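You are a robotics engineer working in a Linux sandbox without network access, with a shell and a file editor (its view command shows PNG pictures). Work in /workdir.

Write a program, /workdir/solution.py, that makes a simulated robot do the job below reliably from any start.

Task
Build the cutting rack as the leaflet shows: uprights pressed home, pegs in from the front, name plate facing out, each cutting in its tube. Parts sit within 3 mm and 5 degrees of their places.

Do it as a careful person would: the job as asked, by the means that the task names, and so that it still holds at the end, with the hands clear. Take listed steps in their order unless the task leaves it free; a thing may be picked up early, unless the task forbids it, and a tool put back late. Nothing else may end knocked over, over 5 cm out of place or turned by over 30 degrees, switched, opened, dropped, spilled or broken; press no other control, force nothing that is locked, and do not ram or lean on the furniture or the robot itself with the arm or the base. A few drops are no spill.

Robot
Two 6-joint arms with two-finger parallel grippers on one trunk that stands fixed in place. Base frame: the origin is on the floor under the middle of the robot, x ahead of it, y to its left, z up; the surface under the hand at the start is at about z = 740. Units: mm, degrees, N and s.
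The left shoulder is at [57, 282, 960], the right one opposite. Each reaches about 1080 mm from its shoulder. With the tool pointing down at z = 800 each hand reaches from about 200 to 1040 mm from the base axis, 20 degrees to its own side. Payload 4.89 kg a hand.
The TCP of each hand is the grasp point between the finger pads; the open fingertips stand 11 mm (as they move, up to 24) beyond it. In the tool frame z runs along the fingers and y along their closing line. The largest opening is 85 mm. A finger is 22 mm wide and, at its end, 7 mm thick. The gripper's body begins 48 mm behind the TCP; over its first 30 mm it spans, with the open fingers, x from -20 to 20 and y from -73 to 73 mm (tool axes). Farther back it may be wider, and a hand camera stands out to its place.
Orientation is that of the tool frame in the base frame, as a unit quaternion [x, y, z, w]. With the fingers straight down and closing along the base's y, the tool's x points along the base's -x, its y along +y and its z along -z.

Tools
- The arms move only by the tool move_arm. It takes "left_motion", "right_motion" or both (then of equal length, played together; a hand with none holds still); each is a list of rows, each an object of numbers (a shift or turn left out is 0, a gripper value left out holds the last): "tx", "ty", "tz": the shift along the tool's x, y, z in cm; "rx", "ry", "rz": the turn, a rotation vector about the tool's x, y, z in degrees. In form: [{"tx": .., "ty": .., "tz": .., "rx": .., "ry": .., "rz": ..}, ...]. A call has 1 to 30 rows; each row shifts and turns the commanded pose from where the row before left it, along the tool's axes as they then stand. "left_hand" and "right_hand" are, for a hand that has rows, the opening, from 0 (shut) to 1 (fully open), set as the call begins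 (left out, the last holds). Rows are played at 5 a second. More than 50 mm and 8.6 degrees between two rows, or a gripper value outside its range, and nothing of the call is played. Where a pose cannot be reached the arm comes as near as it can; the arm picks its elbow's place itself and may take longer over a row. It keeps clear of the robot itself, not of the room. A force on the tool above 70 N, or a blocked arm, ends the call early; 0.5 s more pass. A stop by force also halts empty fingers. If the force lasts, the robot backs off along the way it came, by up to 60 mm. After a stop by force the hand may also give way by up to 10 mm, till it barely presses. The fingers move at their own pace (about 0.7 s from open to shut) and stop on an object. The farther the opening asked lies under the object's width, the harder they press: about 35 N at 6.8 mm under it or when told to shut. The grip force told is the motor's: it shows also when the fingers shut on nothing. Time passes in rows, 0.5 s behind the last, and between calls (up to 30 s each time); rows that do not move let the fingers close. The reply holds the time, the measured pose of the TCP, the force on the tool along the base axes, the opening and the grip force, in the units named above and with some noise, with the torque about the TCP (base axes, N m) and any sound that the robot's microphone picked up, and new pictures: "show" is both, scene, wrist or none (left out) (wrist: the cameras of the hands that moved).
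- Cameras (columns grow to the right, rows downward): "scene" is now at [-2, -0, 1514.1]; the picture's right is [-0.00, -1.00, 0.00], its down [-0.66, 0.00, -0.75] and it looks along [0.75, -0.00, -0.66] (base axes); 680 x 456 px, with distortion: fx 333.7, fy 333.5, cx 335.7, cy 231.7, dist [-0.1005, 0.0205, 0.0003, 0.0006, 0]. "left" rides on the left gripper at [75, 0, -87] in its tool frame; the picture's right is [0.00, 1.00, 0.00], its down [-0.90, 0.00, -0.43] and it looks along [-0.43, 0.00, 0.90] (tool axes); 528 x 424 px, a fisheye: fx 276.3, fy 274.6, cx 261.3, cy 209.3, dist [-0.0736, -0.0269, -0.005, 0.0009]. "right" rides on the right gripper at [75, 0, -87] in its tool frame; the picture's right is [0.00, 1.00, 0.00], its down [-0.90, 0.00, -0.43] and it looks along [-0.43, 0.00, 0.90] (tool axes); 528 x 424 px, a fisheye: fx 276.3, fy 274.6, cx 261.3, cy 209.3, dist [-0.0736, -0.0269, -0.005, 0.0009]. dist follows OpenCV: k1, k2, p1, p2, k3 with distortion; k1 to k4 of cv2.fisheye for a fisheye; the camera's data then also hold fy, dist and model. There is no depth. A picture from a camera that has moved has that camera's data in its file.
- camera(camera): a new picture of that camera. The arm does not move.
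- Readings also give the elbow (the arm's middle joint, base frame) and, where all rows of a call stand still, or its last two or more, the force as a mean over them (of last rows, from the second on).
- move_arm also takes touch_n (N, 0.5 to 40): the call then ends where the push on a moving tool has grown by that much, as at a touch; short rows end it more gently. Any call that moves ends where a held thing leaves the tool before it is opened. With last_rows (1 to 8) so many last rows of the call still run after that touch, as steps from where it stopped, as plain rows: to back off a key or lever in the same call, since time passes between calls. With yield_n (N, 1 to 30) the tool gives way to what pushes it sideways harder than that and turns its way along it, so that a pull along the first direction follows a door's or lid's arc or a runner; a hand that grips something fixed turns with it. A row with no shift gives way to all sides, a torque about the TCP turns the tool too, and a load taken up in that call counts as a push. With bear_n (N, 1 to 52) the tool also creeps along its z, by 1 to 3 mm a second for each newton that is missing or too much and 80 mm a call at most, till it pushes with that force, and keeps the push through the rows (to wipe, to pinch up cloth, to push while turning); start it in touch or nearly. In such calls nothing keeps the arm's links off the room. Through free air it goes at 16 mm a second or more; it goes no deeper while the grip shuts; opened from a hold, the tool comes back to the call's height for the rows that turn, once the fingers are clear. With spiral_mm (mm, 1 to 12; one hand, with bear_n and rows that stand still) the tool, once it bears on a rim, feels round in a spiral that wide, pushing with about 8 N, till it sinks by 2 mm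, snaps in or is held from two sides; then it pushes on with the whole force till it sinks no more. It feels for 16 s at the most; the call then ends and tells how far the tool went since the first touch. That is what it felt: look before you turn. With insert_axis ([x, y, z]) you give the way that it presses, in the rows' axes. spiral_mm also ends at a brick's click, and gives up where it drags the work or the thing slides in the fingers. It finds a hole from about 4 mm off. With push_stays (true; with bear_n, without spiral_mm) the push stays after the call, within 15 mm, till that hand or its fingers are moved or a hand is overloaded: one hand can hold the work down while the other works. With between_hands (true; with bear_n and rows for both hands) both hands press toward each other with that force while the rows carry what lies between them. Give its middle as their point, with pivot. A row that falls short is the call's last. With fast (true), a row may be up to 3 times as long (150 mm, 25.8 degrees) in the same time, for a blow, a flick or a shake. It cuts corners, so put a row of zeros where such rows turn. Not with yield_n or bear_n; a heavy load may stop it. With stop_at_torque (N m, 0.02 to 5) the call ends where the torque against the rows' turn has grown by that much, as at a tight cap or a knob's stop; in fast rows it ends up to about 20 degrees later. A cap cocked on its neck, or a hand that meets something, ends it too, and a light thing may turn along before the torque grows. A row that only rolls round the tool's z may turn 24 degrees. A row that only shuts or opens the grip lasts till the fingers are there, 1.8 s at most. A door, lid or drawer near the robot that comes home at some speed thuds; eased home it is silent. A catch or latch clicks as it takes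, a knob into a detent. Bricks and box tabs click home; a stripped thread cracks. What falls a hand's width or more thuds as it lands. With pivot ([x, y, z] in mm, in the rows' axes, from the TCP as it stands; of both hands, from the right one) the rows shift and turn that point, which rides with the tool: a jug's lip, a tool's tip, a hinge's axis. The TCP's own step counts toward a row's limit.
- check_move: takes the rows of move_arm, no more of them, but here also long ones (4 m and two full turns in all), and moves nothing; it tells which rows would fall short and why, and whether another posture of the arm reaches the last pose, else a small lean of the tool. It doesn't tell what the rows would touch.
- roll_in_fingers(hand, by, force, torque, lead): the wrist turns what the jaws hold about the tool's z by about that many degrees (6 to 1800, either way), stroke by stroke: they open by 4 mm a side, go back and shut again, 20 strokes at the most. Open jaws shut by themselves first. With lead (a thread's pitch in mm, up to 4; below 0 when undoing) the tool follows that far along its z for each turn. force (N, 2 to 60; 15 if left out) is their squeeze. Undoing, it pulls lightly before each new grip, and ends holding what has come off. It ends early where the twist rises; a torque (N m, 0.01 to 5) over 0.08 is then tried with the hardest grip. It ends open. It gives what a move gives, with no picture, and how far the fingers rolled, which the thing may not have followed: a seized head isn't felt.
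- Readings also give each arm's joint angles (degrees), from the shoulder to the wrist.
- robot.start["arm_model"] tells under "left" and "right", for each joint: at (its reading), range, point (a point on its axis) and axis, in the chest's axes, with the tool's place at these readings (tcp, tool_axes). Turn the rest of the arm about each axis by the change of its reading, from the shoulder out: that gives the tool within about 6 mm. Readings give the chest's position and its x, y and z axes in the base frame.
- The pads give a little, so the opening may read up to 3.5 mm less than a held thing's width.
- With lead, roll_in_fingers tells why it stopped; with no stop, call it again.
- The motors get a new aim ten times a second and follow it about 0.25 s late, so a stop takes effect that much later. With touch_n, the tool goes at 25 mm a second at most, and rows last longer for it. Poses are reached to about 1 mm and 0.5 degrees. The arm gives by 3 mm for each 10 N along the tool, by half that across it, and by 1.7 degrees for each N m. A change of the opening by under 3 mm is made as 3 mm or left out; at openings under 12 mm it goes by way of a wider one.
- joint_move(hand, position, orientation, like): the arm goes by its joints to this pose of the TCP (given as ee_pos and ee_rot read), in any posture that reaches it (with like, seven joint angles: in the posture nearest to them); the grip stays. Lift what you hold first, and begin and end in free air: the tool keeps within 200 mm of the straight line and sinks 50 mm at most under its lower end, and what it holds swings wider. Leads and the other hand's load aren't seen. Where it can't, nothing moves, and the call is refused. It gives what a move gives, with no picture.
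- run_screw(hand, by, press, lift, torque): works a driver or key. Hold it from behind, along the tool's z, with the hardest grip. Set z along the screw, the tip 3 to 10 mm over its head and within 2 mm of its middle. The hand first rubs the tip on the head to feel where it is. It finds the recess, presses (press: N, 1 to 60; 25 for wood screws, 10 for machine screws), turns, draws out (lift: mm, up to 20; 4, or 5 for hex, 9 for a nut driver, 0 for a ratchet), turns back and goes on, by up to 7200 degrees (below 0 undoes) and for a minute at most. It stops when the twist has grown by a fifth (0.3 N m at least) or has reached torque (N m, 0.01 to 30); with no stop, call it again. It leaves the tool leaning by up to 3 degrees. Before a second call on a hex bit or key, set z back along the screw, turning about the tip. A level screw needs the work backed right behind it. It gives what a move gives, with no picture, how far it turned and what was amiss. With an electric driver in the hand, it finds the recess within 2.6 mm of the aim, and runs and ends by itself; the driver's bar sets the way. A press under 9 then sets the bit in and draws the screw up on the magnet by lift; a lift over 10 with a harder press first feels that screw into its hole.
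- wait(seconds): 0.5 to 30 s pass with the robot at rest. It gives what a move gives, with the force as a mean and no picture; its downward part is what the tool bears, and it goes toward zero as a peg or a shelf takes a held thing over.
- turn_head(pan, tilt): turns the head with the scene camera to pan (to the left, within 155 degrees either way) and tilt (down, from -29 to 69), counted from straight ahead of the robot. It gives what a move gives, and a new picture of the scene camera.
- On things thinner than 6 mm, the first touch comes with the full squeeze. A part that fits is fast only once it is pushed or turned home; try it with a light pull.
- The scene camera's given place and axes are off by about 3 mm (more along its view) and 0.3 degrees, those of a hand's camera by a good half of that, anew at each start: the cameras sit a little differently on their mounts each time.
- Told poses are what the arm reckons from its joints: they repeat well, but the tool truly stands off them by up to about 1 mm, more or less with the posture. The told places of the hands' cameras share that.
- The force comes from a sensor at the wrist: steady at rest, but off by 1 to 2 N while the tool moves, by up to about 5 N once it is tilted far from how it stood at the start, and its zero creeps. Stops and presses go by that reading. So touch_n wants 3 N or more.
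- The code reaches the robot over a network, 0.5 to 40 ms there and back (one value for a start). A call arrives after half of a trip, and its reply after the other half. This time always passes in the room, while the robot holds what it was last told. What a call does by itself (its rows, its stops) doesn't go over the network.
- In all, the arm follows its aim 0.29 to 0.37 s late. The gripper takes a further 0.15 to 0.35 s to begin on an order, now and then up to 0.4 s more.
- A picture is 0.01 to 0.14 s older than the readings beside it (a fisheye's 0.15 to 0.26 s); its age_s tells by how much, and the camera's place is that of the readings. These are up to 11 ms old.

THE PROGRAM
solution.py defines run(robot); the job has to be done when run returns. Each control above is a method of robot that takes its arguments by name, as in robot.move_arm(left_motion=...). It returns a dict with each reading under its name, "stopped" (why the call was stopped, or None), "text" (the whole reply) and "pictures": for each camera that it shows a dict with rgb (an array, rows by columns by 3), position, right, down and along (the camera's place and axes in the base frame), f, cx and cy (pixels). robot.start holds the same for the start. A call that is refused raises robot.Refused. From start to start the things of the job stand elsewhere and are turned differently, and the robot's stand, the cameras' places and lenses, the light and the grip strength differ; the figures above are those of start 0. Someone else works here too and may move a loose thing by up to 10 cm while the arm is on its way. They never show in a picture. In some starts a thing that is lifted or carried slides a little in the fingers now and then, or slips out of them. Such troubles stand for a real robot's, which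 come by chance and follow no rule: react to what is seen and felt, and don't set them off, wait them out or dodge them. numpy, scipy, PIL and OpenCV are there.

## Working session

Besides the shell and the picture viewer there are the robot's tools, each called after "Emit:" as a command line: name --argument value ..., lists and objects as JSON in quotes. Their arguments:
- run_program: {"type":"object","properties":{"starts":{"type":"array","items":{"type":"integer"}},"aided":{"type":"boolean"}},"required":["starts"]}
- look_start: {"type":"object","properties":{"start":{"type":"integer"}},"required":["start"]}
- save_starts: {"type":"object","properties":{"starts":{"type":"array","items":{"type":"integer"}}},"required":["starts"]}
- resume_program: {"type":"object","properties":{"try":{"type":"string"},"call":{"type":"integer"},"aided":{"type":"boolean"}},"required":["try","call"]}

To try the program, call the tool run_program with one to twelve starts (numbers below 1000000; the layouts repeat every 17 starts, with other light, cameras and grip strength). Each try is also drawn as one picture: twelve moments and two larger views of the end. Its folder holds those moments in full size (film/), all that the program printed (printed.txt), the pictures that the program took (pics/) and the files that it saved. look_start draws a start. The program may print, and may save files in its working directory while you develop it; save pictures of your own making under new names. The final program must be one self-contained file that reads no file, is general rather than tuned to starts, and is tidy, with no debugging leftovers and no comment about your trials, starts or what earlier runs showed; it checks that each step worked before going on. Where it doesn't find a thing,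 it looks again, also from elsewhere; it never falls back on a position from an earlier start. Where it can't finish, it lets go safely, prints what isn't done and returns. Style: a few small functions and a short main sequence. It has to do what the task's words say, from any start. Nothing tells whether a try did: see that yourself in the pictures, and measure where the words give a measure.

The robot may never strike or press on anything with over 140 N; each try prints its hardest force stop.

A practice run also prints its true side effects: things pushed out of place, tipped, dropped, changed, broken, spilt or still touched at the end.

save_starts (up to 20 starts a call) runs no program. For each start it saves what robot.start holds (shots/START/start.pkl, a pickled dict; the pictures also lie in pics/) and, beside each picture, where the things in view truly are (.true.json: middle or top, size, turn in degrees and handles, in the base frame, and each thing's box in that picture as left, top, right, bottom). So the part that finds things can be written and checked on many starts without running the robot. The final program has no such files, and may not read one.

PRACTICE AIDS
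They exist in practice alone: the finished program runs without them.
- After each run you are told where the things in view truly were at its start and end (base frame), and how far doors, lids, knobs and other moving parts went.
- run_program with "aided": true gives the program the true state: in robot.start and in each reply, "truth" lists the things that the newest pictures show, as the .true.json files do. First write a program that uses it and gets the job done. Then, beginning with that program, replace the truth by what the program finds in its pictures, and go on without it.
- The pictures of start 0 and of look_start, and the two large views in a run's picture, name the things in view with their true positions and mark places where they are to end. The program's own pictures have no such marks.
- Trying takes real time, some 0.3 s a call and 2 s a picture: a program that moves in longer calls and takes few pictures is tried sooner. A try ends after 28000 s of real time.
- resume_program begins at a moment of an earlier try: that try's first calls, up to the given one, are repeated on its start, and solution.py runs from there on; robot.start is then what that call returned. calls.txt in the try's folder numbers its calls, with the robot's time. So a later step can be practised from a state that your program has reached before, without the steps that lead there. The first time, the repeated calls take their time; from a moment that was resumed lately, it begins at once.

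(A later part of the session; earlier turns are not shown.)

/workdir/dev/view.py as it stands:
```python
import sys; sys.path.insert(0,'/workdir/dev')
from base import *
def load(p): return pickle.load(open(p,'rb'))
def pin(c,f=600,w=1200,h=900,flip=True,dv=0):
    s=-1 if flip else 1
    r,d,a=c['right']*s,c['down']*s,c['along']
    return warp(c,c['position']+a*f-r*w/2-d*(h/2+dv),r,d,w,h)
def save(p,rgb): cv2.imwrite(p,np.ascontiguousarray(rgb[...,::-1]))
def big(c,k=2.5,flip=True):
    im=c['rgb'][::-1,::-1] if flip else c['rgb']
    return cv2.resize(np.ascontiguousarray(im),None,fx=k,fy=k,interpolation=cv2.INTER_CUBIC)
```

View /workdir/tmp/a.png

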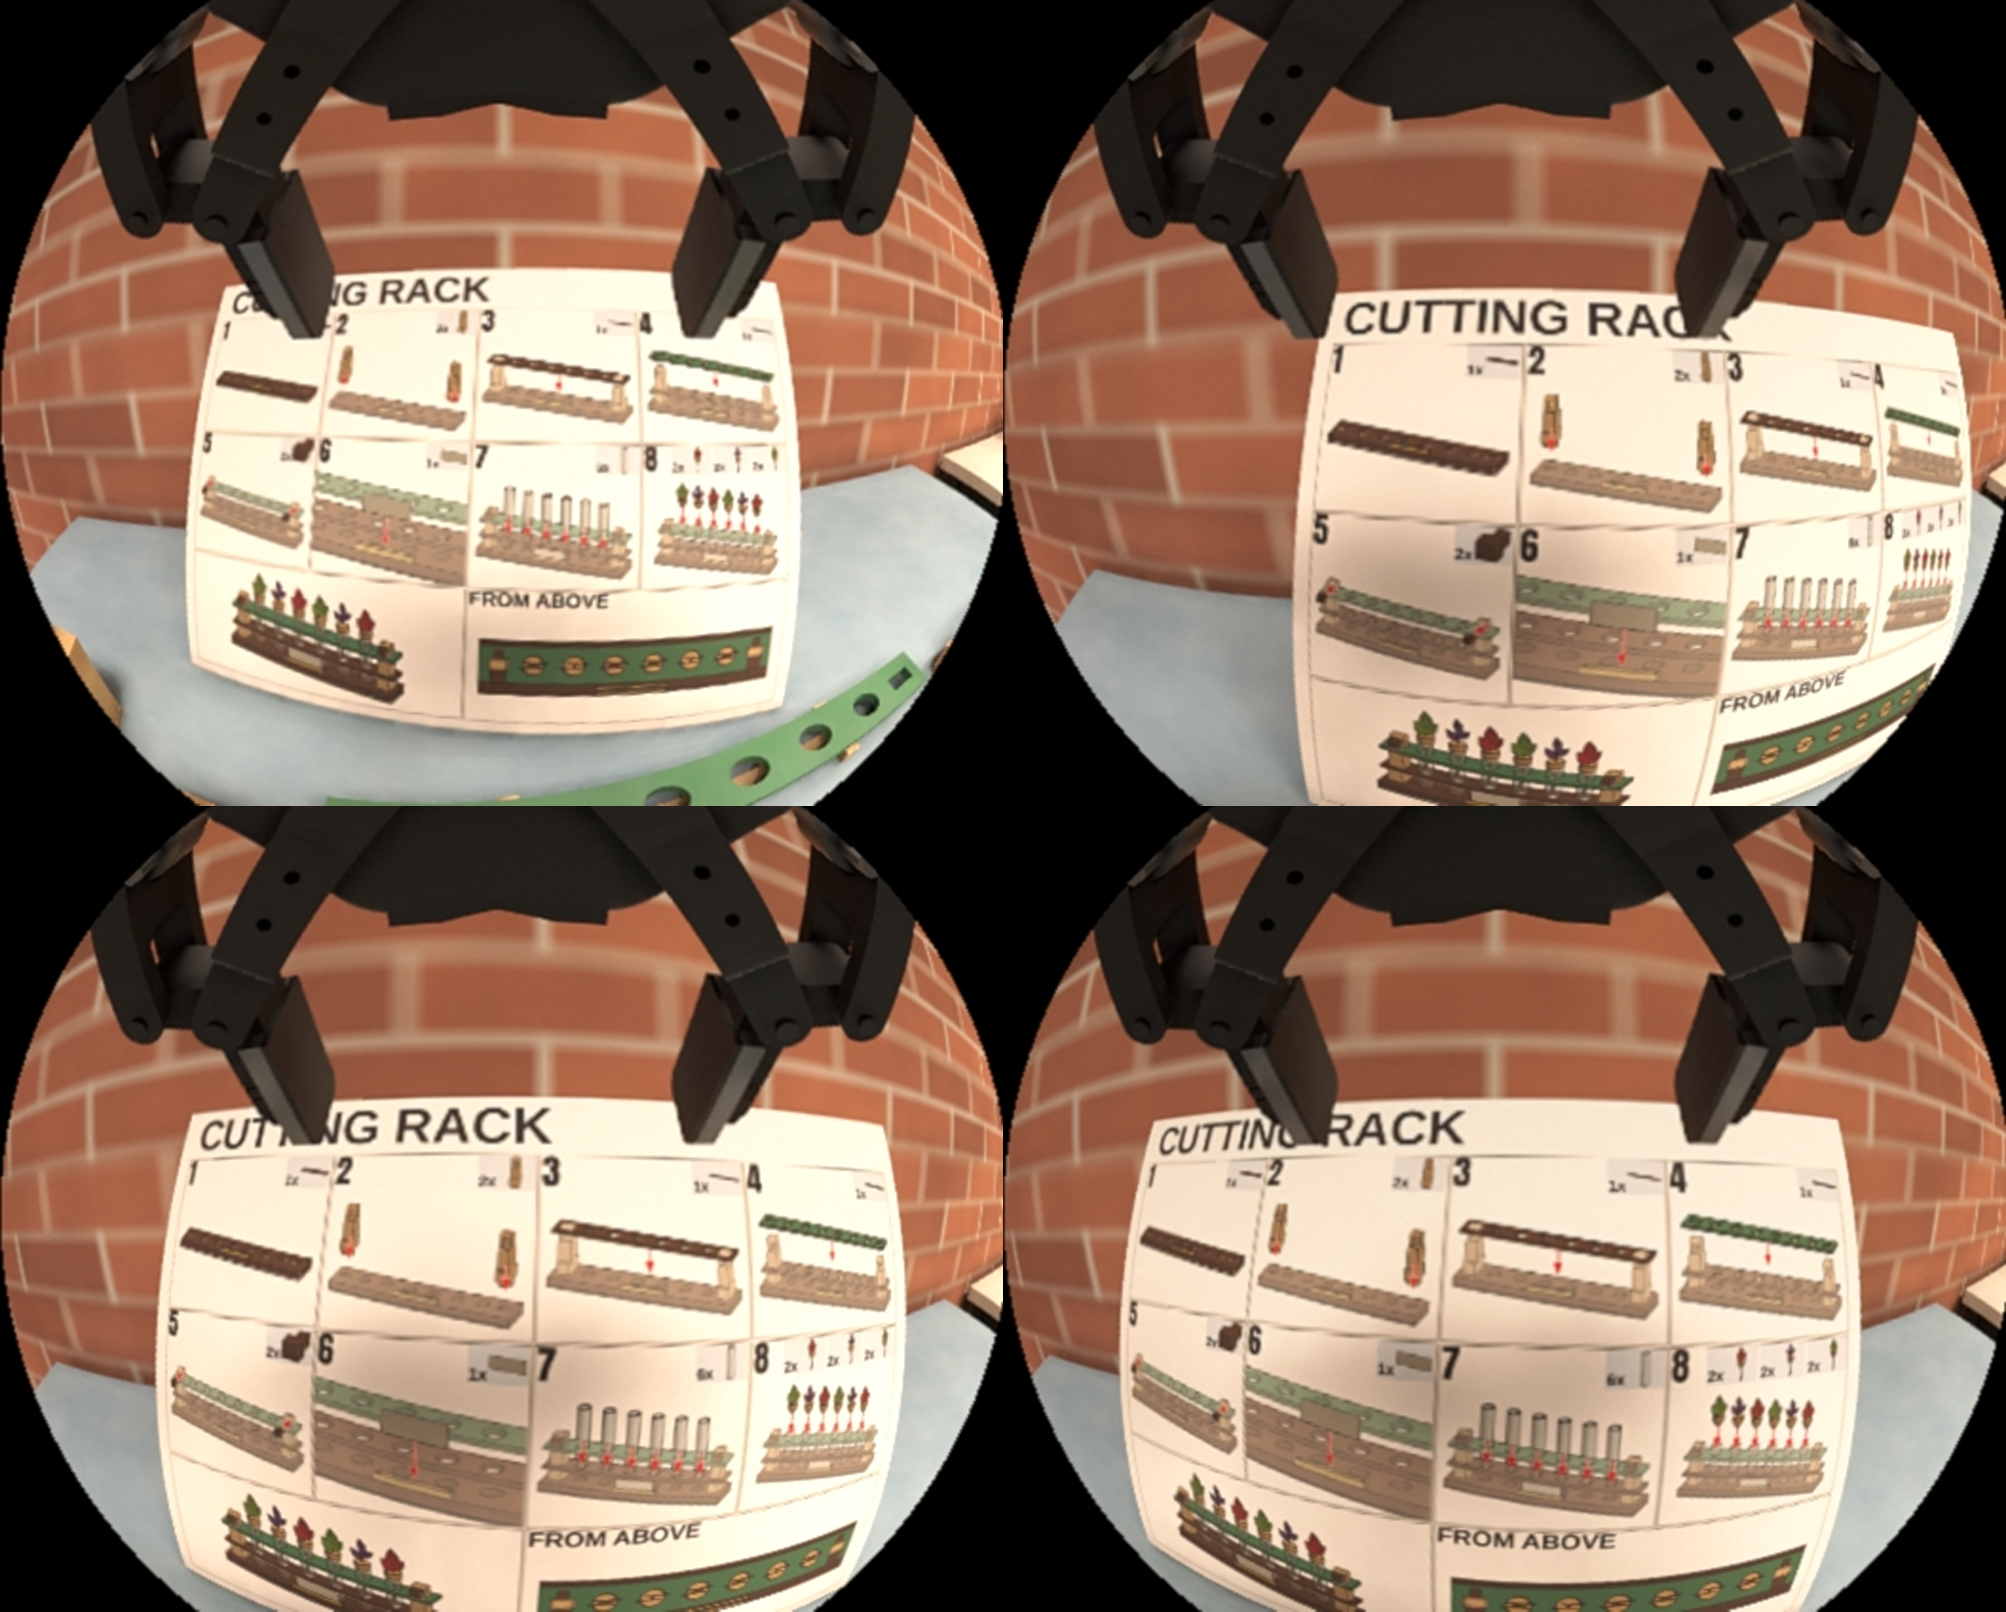

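View /workdir/tmp/b.png

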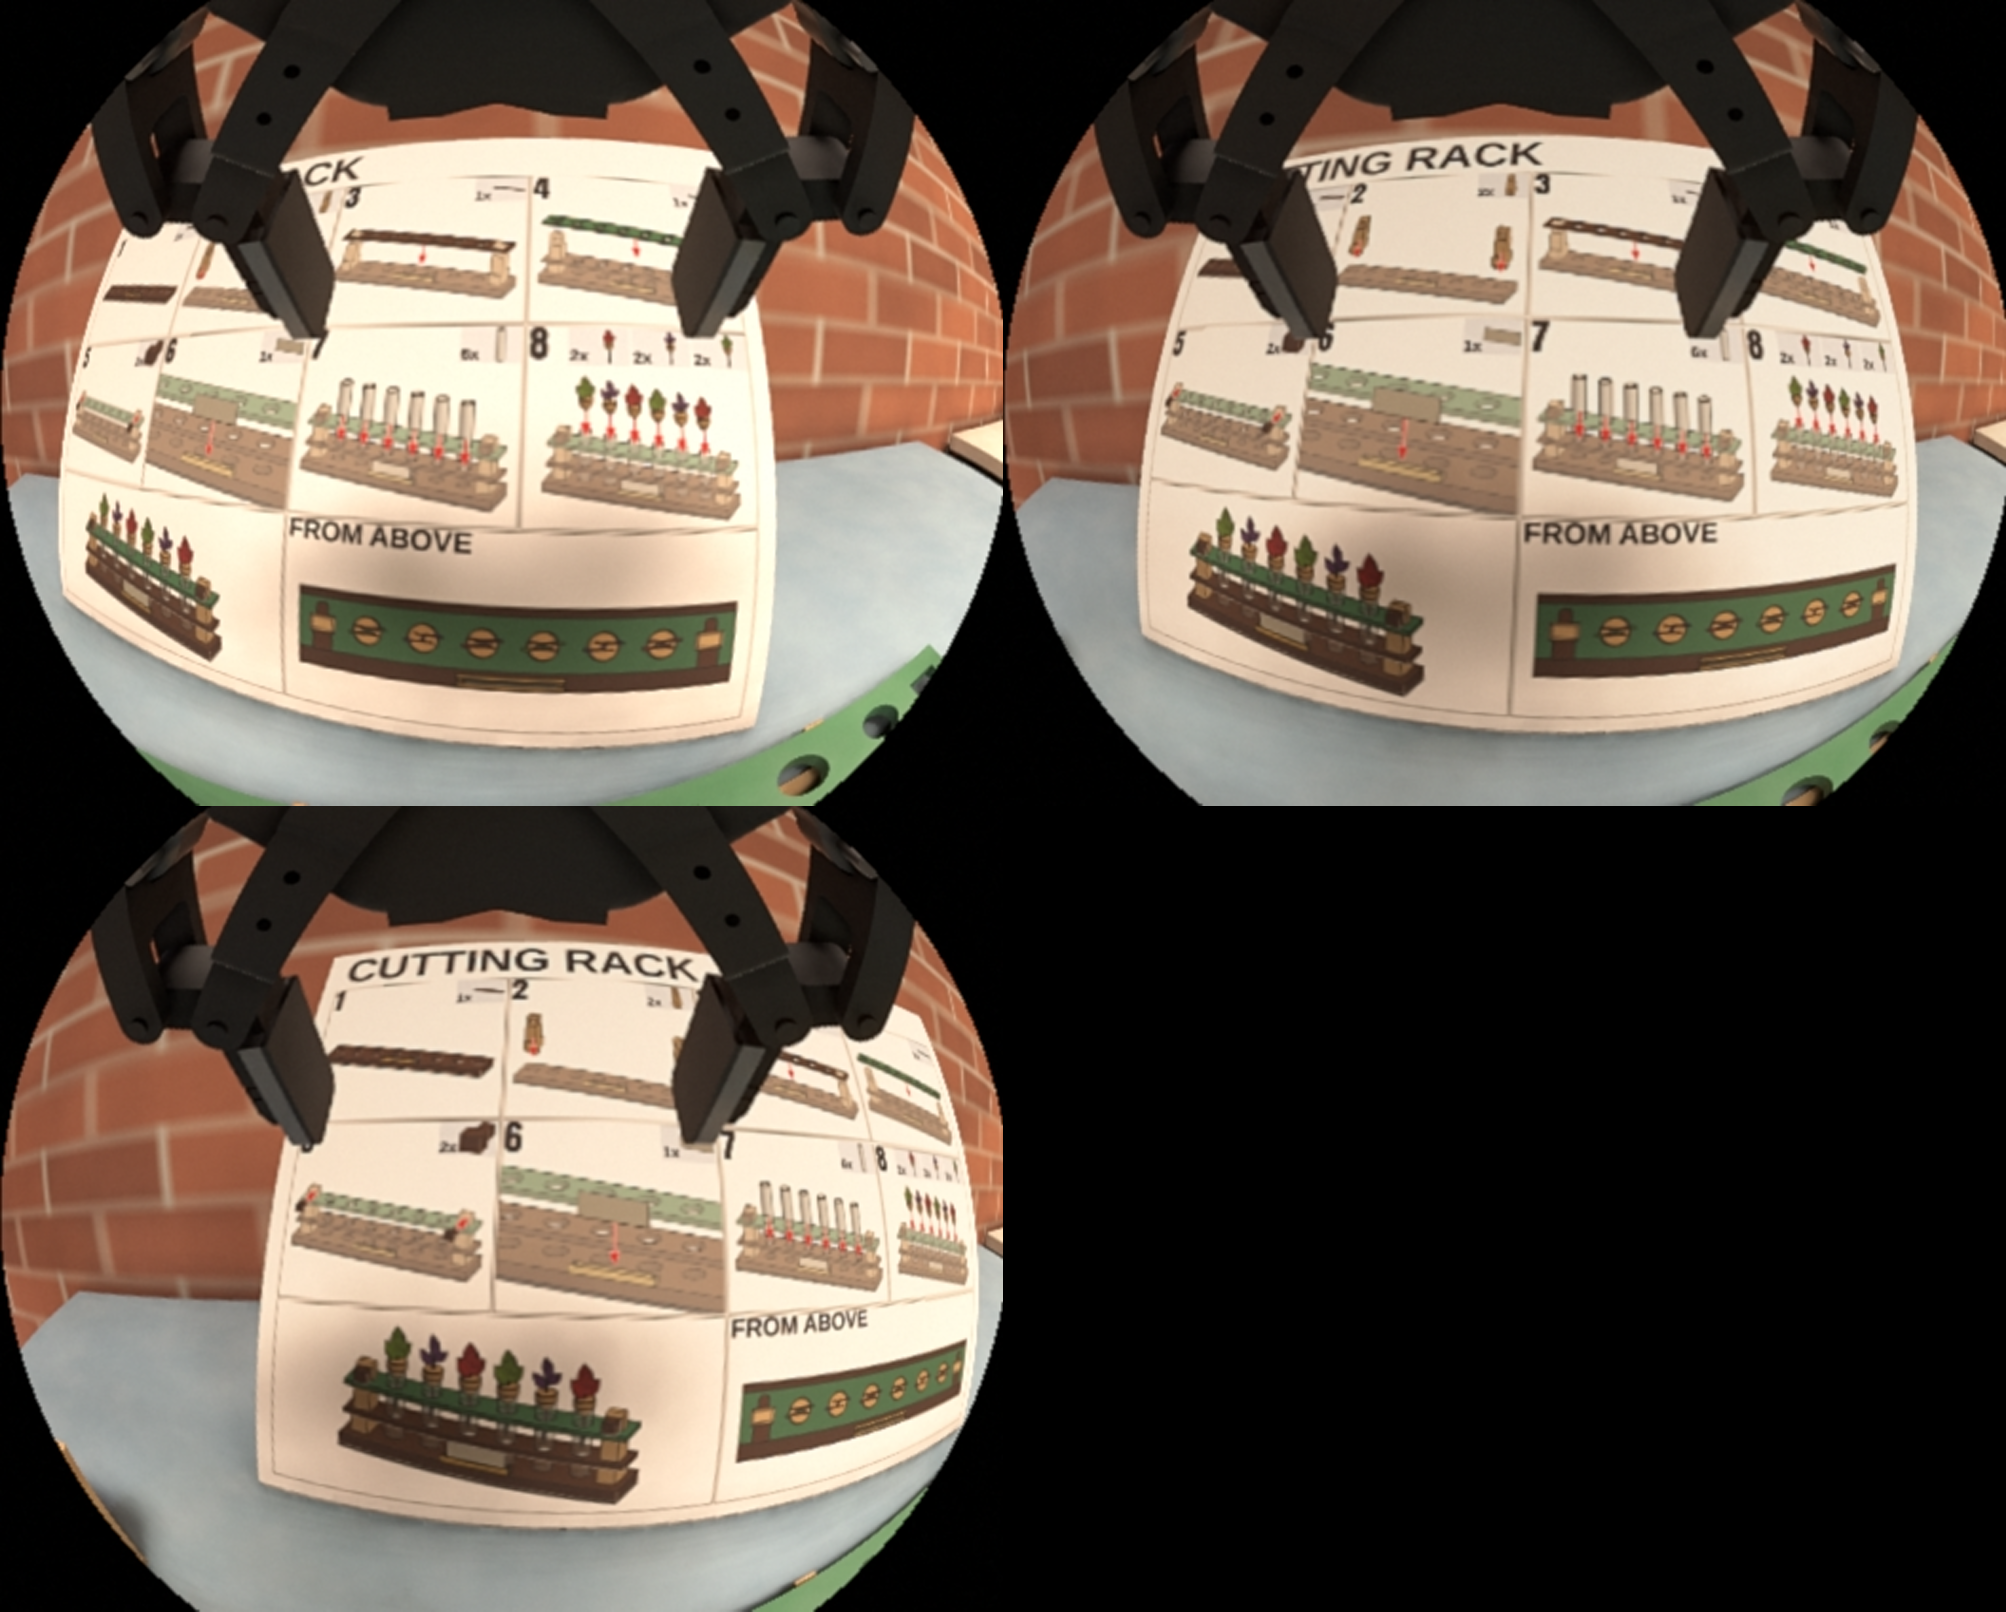

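```bash
cd /workdir; python3 - <<'E'
import sys; sys.path.insert(0,'/workdir/dev')
from view import *
r='/workdir/runs/003_start0/'
L=[big(load(r+f'top{i}.pkl'),1.9) for i in (0,2,3,4)]
save('/workdir/tmp/a.png',np.vstack([np.hstack(L[0:2]),np.hstack(L[2:4])]))
L=[big(load(r+f'rtop{i}.pkl'),1.9) for i in range(4)]
save('/workdir/tmp/b.png',np.vstack([np.hstack(L[0:2]),np.hstack(L[2:4])]))
for n in ['rtop0','rtop2','top3']:
    print(n,load(r+n+'.pkl')['truth'])
E
```

```text
rtop0 [{'name': 'rack base', 'centre': [846.0, 56.0, 756.0], 'size': [400.0, 80.0, 32.0], 'yaw': -93.0, 'tilt': 0, 'foot_top_z': [740.0, 772.0]}, {'name': 'locking peg', 'centre': [785.0, 388.0, 749.0], 'size': [20.0, 48.0, 18.0], 'yaw': -108.0, 'tilt': 0, 'foot_top_z': [740.0, 758.0]}, {'name': 'locking peg', 'centre': [818.0, 463.0, 749.0], 'size': [20.0, 48.0, 18.0], 'yaw': -63.0, 'tilt': 0, 'foot_top_z': [740.0, 758.0]}, {'name': 'dark rail', 'centre': [720.0, 54.0, 756.0], 'size': [400.0, 52.0, 8.0], 'yaw': -93.0, 'tilt': 0, 'foot_top_z': [752.0, 760.0]}, {'name': 'green rail', 'centre': [988.0, 46.0, 756.0], 'size': [400.0, 52.0, 8.0], 'yaw': -90.0, 'tilt': 0, 'foot_top_z': [752.0, 760.0]}, {'name': 'rooting tube', 'centre': [752.0, 315.0, 808.0], 'size': [25.0, 25.0, 120.0], 'yaw': -90.0, 'tilt': 0, 'foot_top_z': [748.0, 868.0]}, {'name': 'pothos cutting', 'centre': [818.0, -329.0, 812.0], 'size': [37.0, 28.0, 127.0], 'yaw': -107.0, 'tilt': 0, 'foot_top_z': [749.0, 876.0]}, {'name': 'rooting tube', 'centre': [807.0, 315.0, 808.0], 'size': [25.0, 25.0, 120.0], 'yaw': -90.0, 'tilt': 0, 'foot_top_z': [748.0, 868.0]}, {'name': 'rooting tube', 'centre': [862.0, 316.0, 808.0], 'size': [25.0, 25.0, 120.0], 'yaw': -90.0, 'tilt': 0, 'foot_top_z': [748.0, 868.0]}, {'name': 'coleus cutting', 'centre': [897.0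, 447.0, 812.0], 'size': [37.0, 28.0, 127.0], 'yaw': -85.0, 'tilt': 0, 'foot_top_z': [749.0, 876.0]}, {'name': 'rooting tube', 'centre': [745.0, -208.0, 808.0], 'size': [25.0, 25.0, 120.0], 'yaw': -94.0, 'tilt': 0, 'foot_top_z': [748.0, 868.0]}, {'name': 'pothos cutting', 'centre': [933.0, -364.0, 812.0], 'size': [37.0, 28.0, 127.0], 'yaw': -107.0, 'tilt': 0, 'foot_top_z': [749.0, 876.0]}, {'name': 'rooting tube', 'centre': [800.0, -212.0, 808.0], 'size': [25.0, 25.0, 120.0], 'yaw': -94.0, 'tilt': 0, 'foot_top_z': [748.0, 868.0]}, {'name': 'inch plant cutting', 'centre': [956.0, 452.0, 812.0], 'size': [37.0, 28.0, 127.0], 'yaw': -85.0, 'tilt': 0, 'foot_top_z': [749.0, 876.0]}, {'name': 'rooting tube', 'centre': [854.0, -216.0, 808.0], 'size': [25.0, 25.0, 120.0], 'yaw': -94.0, 'tilt': 0, 'foot_top_z': [748.0, 868.0]}, {'name': 'coleus cutting', 'centre': [875.0, -346.0, 812.0], 'size': [37.0, 28.0, 127.0], 'yaw': -107.0, 'tilt': 0, 'foot_top_z': [749.0, 876.0]}]
rtop2 [{'name': 'rack base', 'centre': [846.0, 56.0, 756.0], 'size': [400.0, 80.0, 32.0], 'yaw': -93.0, 'tilt': 0, 'foot_top_z': [740.0, 772.0]}, {'name': 'locking peg', 'centre': [785.0, 388.0, 749.0], 'size': [20.0, 48.0, 18.0], 'yaw': -108.0, 'tilt': 0, 'foot_top_z': [740.0, 758.0]}, {'name': 'locking peg', 'centre': [818.0, 463.0, 749.0], 'size': [20.0, 48.0, 18.0], 'yaw': -63.0, 'tilt': 0, 'foot_top_z': [740.0, 758.0]}, {'name': 'dark rail', 'centre': [720.0, 54.0, 756.0], 'size': [400.0, 52.0, 8.0], 'yaw': -93.0, 'tilt': 0, 'foot_top_z': [752.0, 760.0]}, {'name': 'green rail', 'centre': [988.0, 46.0, 756.0], 'size': [400.0, 52.0, 8.0], 'yaw': -90.0, 'tilt': 0, 'foot_top_z': [752.0, 760.0]}, {'name': 'rooting tube', 'centre': [752.0, 315.0, 808.0], 'size': [25.0, 25.0, 120.0], 'yaw': -90.0, 'tilt': 0, 'foot_top_z':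 [748.0, 868.0]}, {'name': 'pothos cutting', 'centre': [818.0, -329.0, 812.0], 'size': [37.0, 28.0, 127.0], 'yaw': -107.0, 'tilt': 0, 'foot_top_z': [749.0, 876.0]}, {'name': 'rooting tube', 'centre': [807.0, 315.0, 808.0], 'size': [25.0, 25.0, 120.0], 'yaw': -90.0, 'tilt': 0, 'foot_top_z': [748.0, 868.0]}, {'name': 'rooting tube', 'centre': [862.0, 316.0, 808.0], 'size': [25.0, 25.0, 120.0], 'yaw': -90.0, 'tilt': 0, 'foot_top_z': [748.0, 868.0]}, {'name': 'coleus cutting', 'centre': [897.0, 447.0, 812.0], 'size': [37.0, 28.0, 127.0], 'yaw': -85.0, 'tilt': 0, 'foot_top_z': [749.0, 876.0]}, {'name': 'rooting tube', 'centre': [745.0, -208.0, 808.0], 'size': [25.0, 25.0, 120.0], 'yaw': -94.0, 'tilt': 0, 'foot_top_z': [748.0, 868.0]}, {'name': 'pothos cutting', 'centre': [933.0, -364.0, 812.0], 'size': [37.0, 28.0, 127.0], 'yaw': -107.0, 'tilt': 0, 'foot_top_z': [749.0, 876.0]}, {'name': 'rooting tube', 'centre': [800.0, -212.0, 808.0], 'size': [25.0, 25.0, 120.0], 'yaw': -94.0, 'tilt': 0, 'foot_top_z': [748.0, 868.0]}, {'name': 'inch plant cutting', 'centre': [956.0, 452.0, 812.0], 'size': [37.0, 28.0, 127.0], 'yaw': -85.0, 'tilt': 0, 'foot_top_z': [749.0, 876.0]}, {'name': 'rooting tube', 'centre': [854.0, -216.0, 808.0], 'size': [25.0, 25.0, 120.0], 'yaw': -94.0, 'tilt': 0, 'foot_top_z': [748.0, 868.0]}, {'name': 'coleus cutting', 'centre': [875.0, -346.0, 812.0], 'size': [37.0, 28.0, 127.0], 'yaw': -107.0, 'tilt': 0, 'foot_top_z': [749.0, 876.0]}]
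top3 [{'name': 'rack base', 'centre': [846.0, 56.0, 756.0], 'size': [400.0, 80.0, 32.0], 'yaw': -93.0, 'tilt': 0, 'foot_top_z': [740.0, 772.0]}, {'name': 'locking peg', 'centre': [785.0, 388.0, 749.0], 'size': [20.0, 48.0, 18.0], 'yaw': -108.0, 'tilt': 0, 'foot_top_z': [740.0, 758.0]}, {'name': 'locking peg', 'centre': [818.0, 463.0, 749.0], 'size': [20.0, 48.0, 18.0], 'yaw': -63.0, 'tilt': 0, 'foot_top_z': [740.0, 758.0]}, {'name': 'dark rail', 'centre': [720.0, 54.0, 756.0], 'size': [400.0, 52.0, 8.0], 'yaw': -93.0, 'tilt': 0, 'foot_top_z': [752.0, 760.0]}, {'name': 'green rail', 'centre': [988.0, 46.0, 756.0], 'size': [400.0, 52.0, 8.0], 'yaw': -90.0, 'tilt': 0, 'foot_top_z': [752.0, 760.0]}, {'name': 'rooting tube', 'centre': [752.0, 315.0, 808.0], 'size': [25.0, 25.0, 120.0], 'yaw': -90.0, 'tilt': 0, 'foot_top_z': [748.0, 868.0]}, {'name': 'pothos cutting', 'centre': [818.0, -329.0, 812.0], 'size': [37.0, 28.0, 127.0], 'yaw': -107.0, 'tilt': 0, 'foot_top_z': [749.0, 876.0]}, {'name': 'rooting tube', 'centre': [807.0, 315.0, 808.0], 'size': [25.0, 25.0, 120.0], 'yaw': -90.0, 'tilt': 0, 'foot_top_z': [748.0, 868.0]}, {'name': 'inch plant cutting', 'centre': [1016.0, 458.0, 812.0], 'size': [37.0, 28.0, 127.0], 'yaw': -85.0, 'tilt': 0, 'foot_top_z': [749.0, 876.0]}, {'name': 'rooting tube', 'centre': [862.0, 316.0, 808.0], 'size': [25.0, 25.0, 120.0], 'yaw': -90.0, 'tilt': 0, 'foot_top_z': [748.0, 868.0]}, {'name': 'coleus cutting', 'centre': [897.0, 447.0, 812.0], 'size': [37.0, 28.0, 127.0], 'yaw': -85.0, 'tilt': 0, 'foot_top_z': [749.0, 876.0]}, {'name': 'rooting tube', 'centre': [745.0, -208.0, 808.0], 'size': [25.0, 25.0, 120.0], 'yaw': -94.0, 'tilt': 0, 'foot_top_z': [748.0, 868.0]}, {'name': 'pothos cutting', 'centre': [933.0, -364.0, 812.0], 'size': [37.0, 28.0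, 127.0], 'yaw': -107.0, 'tilt': 0, 'foot_top_z': [749.0, 876.0]}, {'name': 'rooting tube', 'centre': [800.0, -212.0, 808.0], 'size': [25.0, 25.0, 120.0], 'yaw': -94.0, 'tilt': 0, 'foot_top_z': [748.0, 868.0]}, {'name': 'inch plant cutting', 'centre': [956.0, 452.0, 812.0], 'size': [37.0, 28.0, 127.0], 'yaw': -85.0, 'tilt': 0, 'foot_top_z': [749.0, 876.0]}, {'name': 'rooting tube', 'centre': [854.0, -216.0, 808.0], 'size': [25.0, 25.0, 120.0], 'yaw': -94.0, 'tilt': 0, 'foot_top_z': [748.0, 868.0]}]
```

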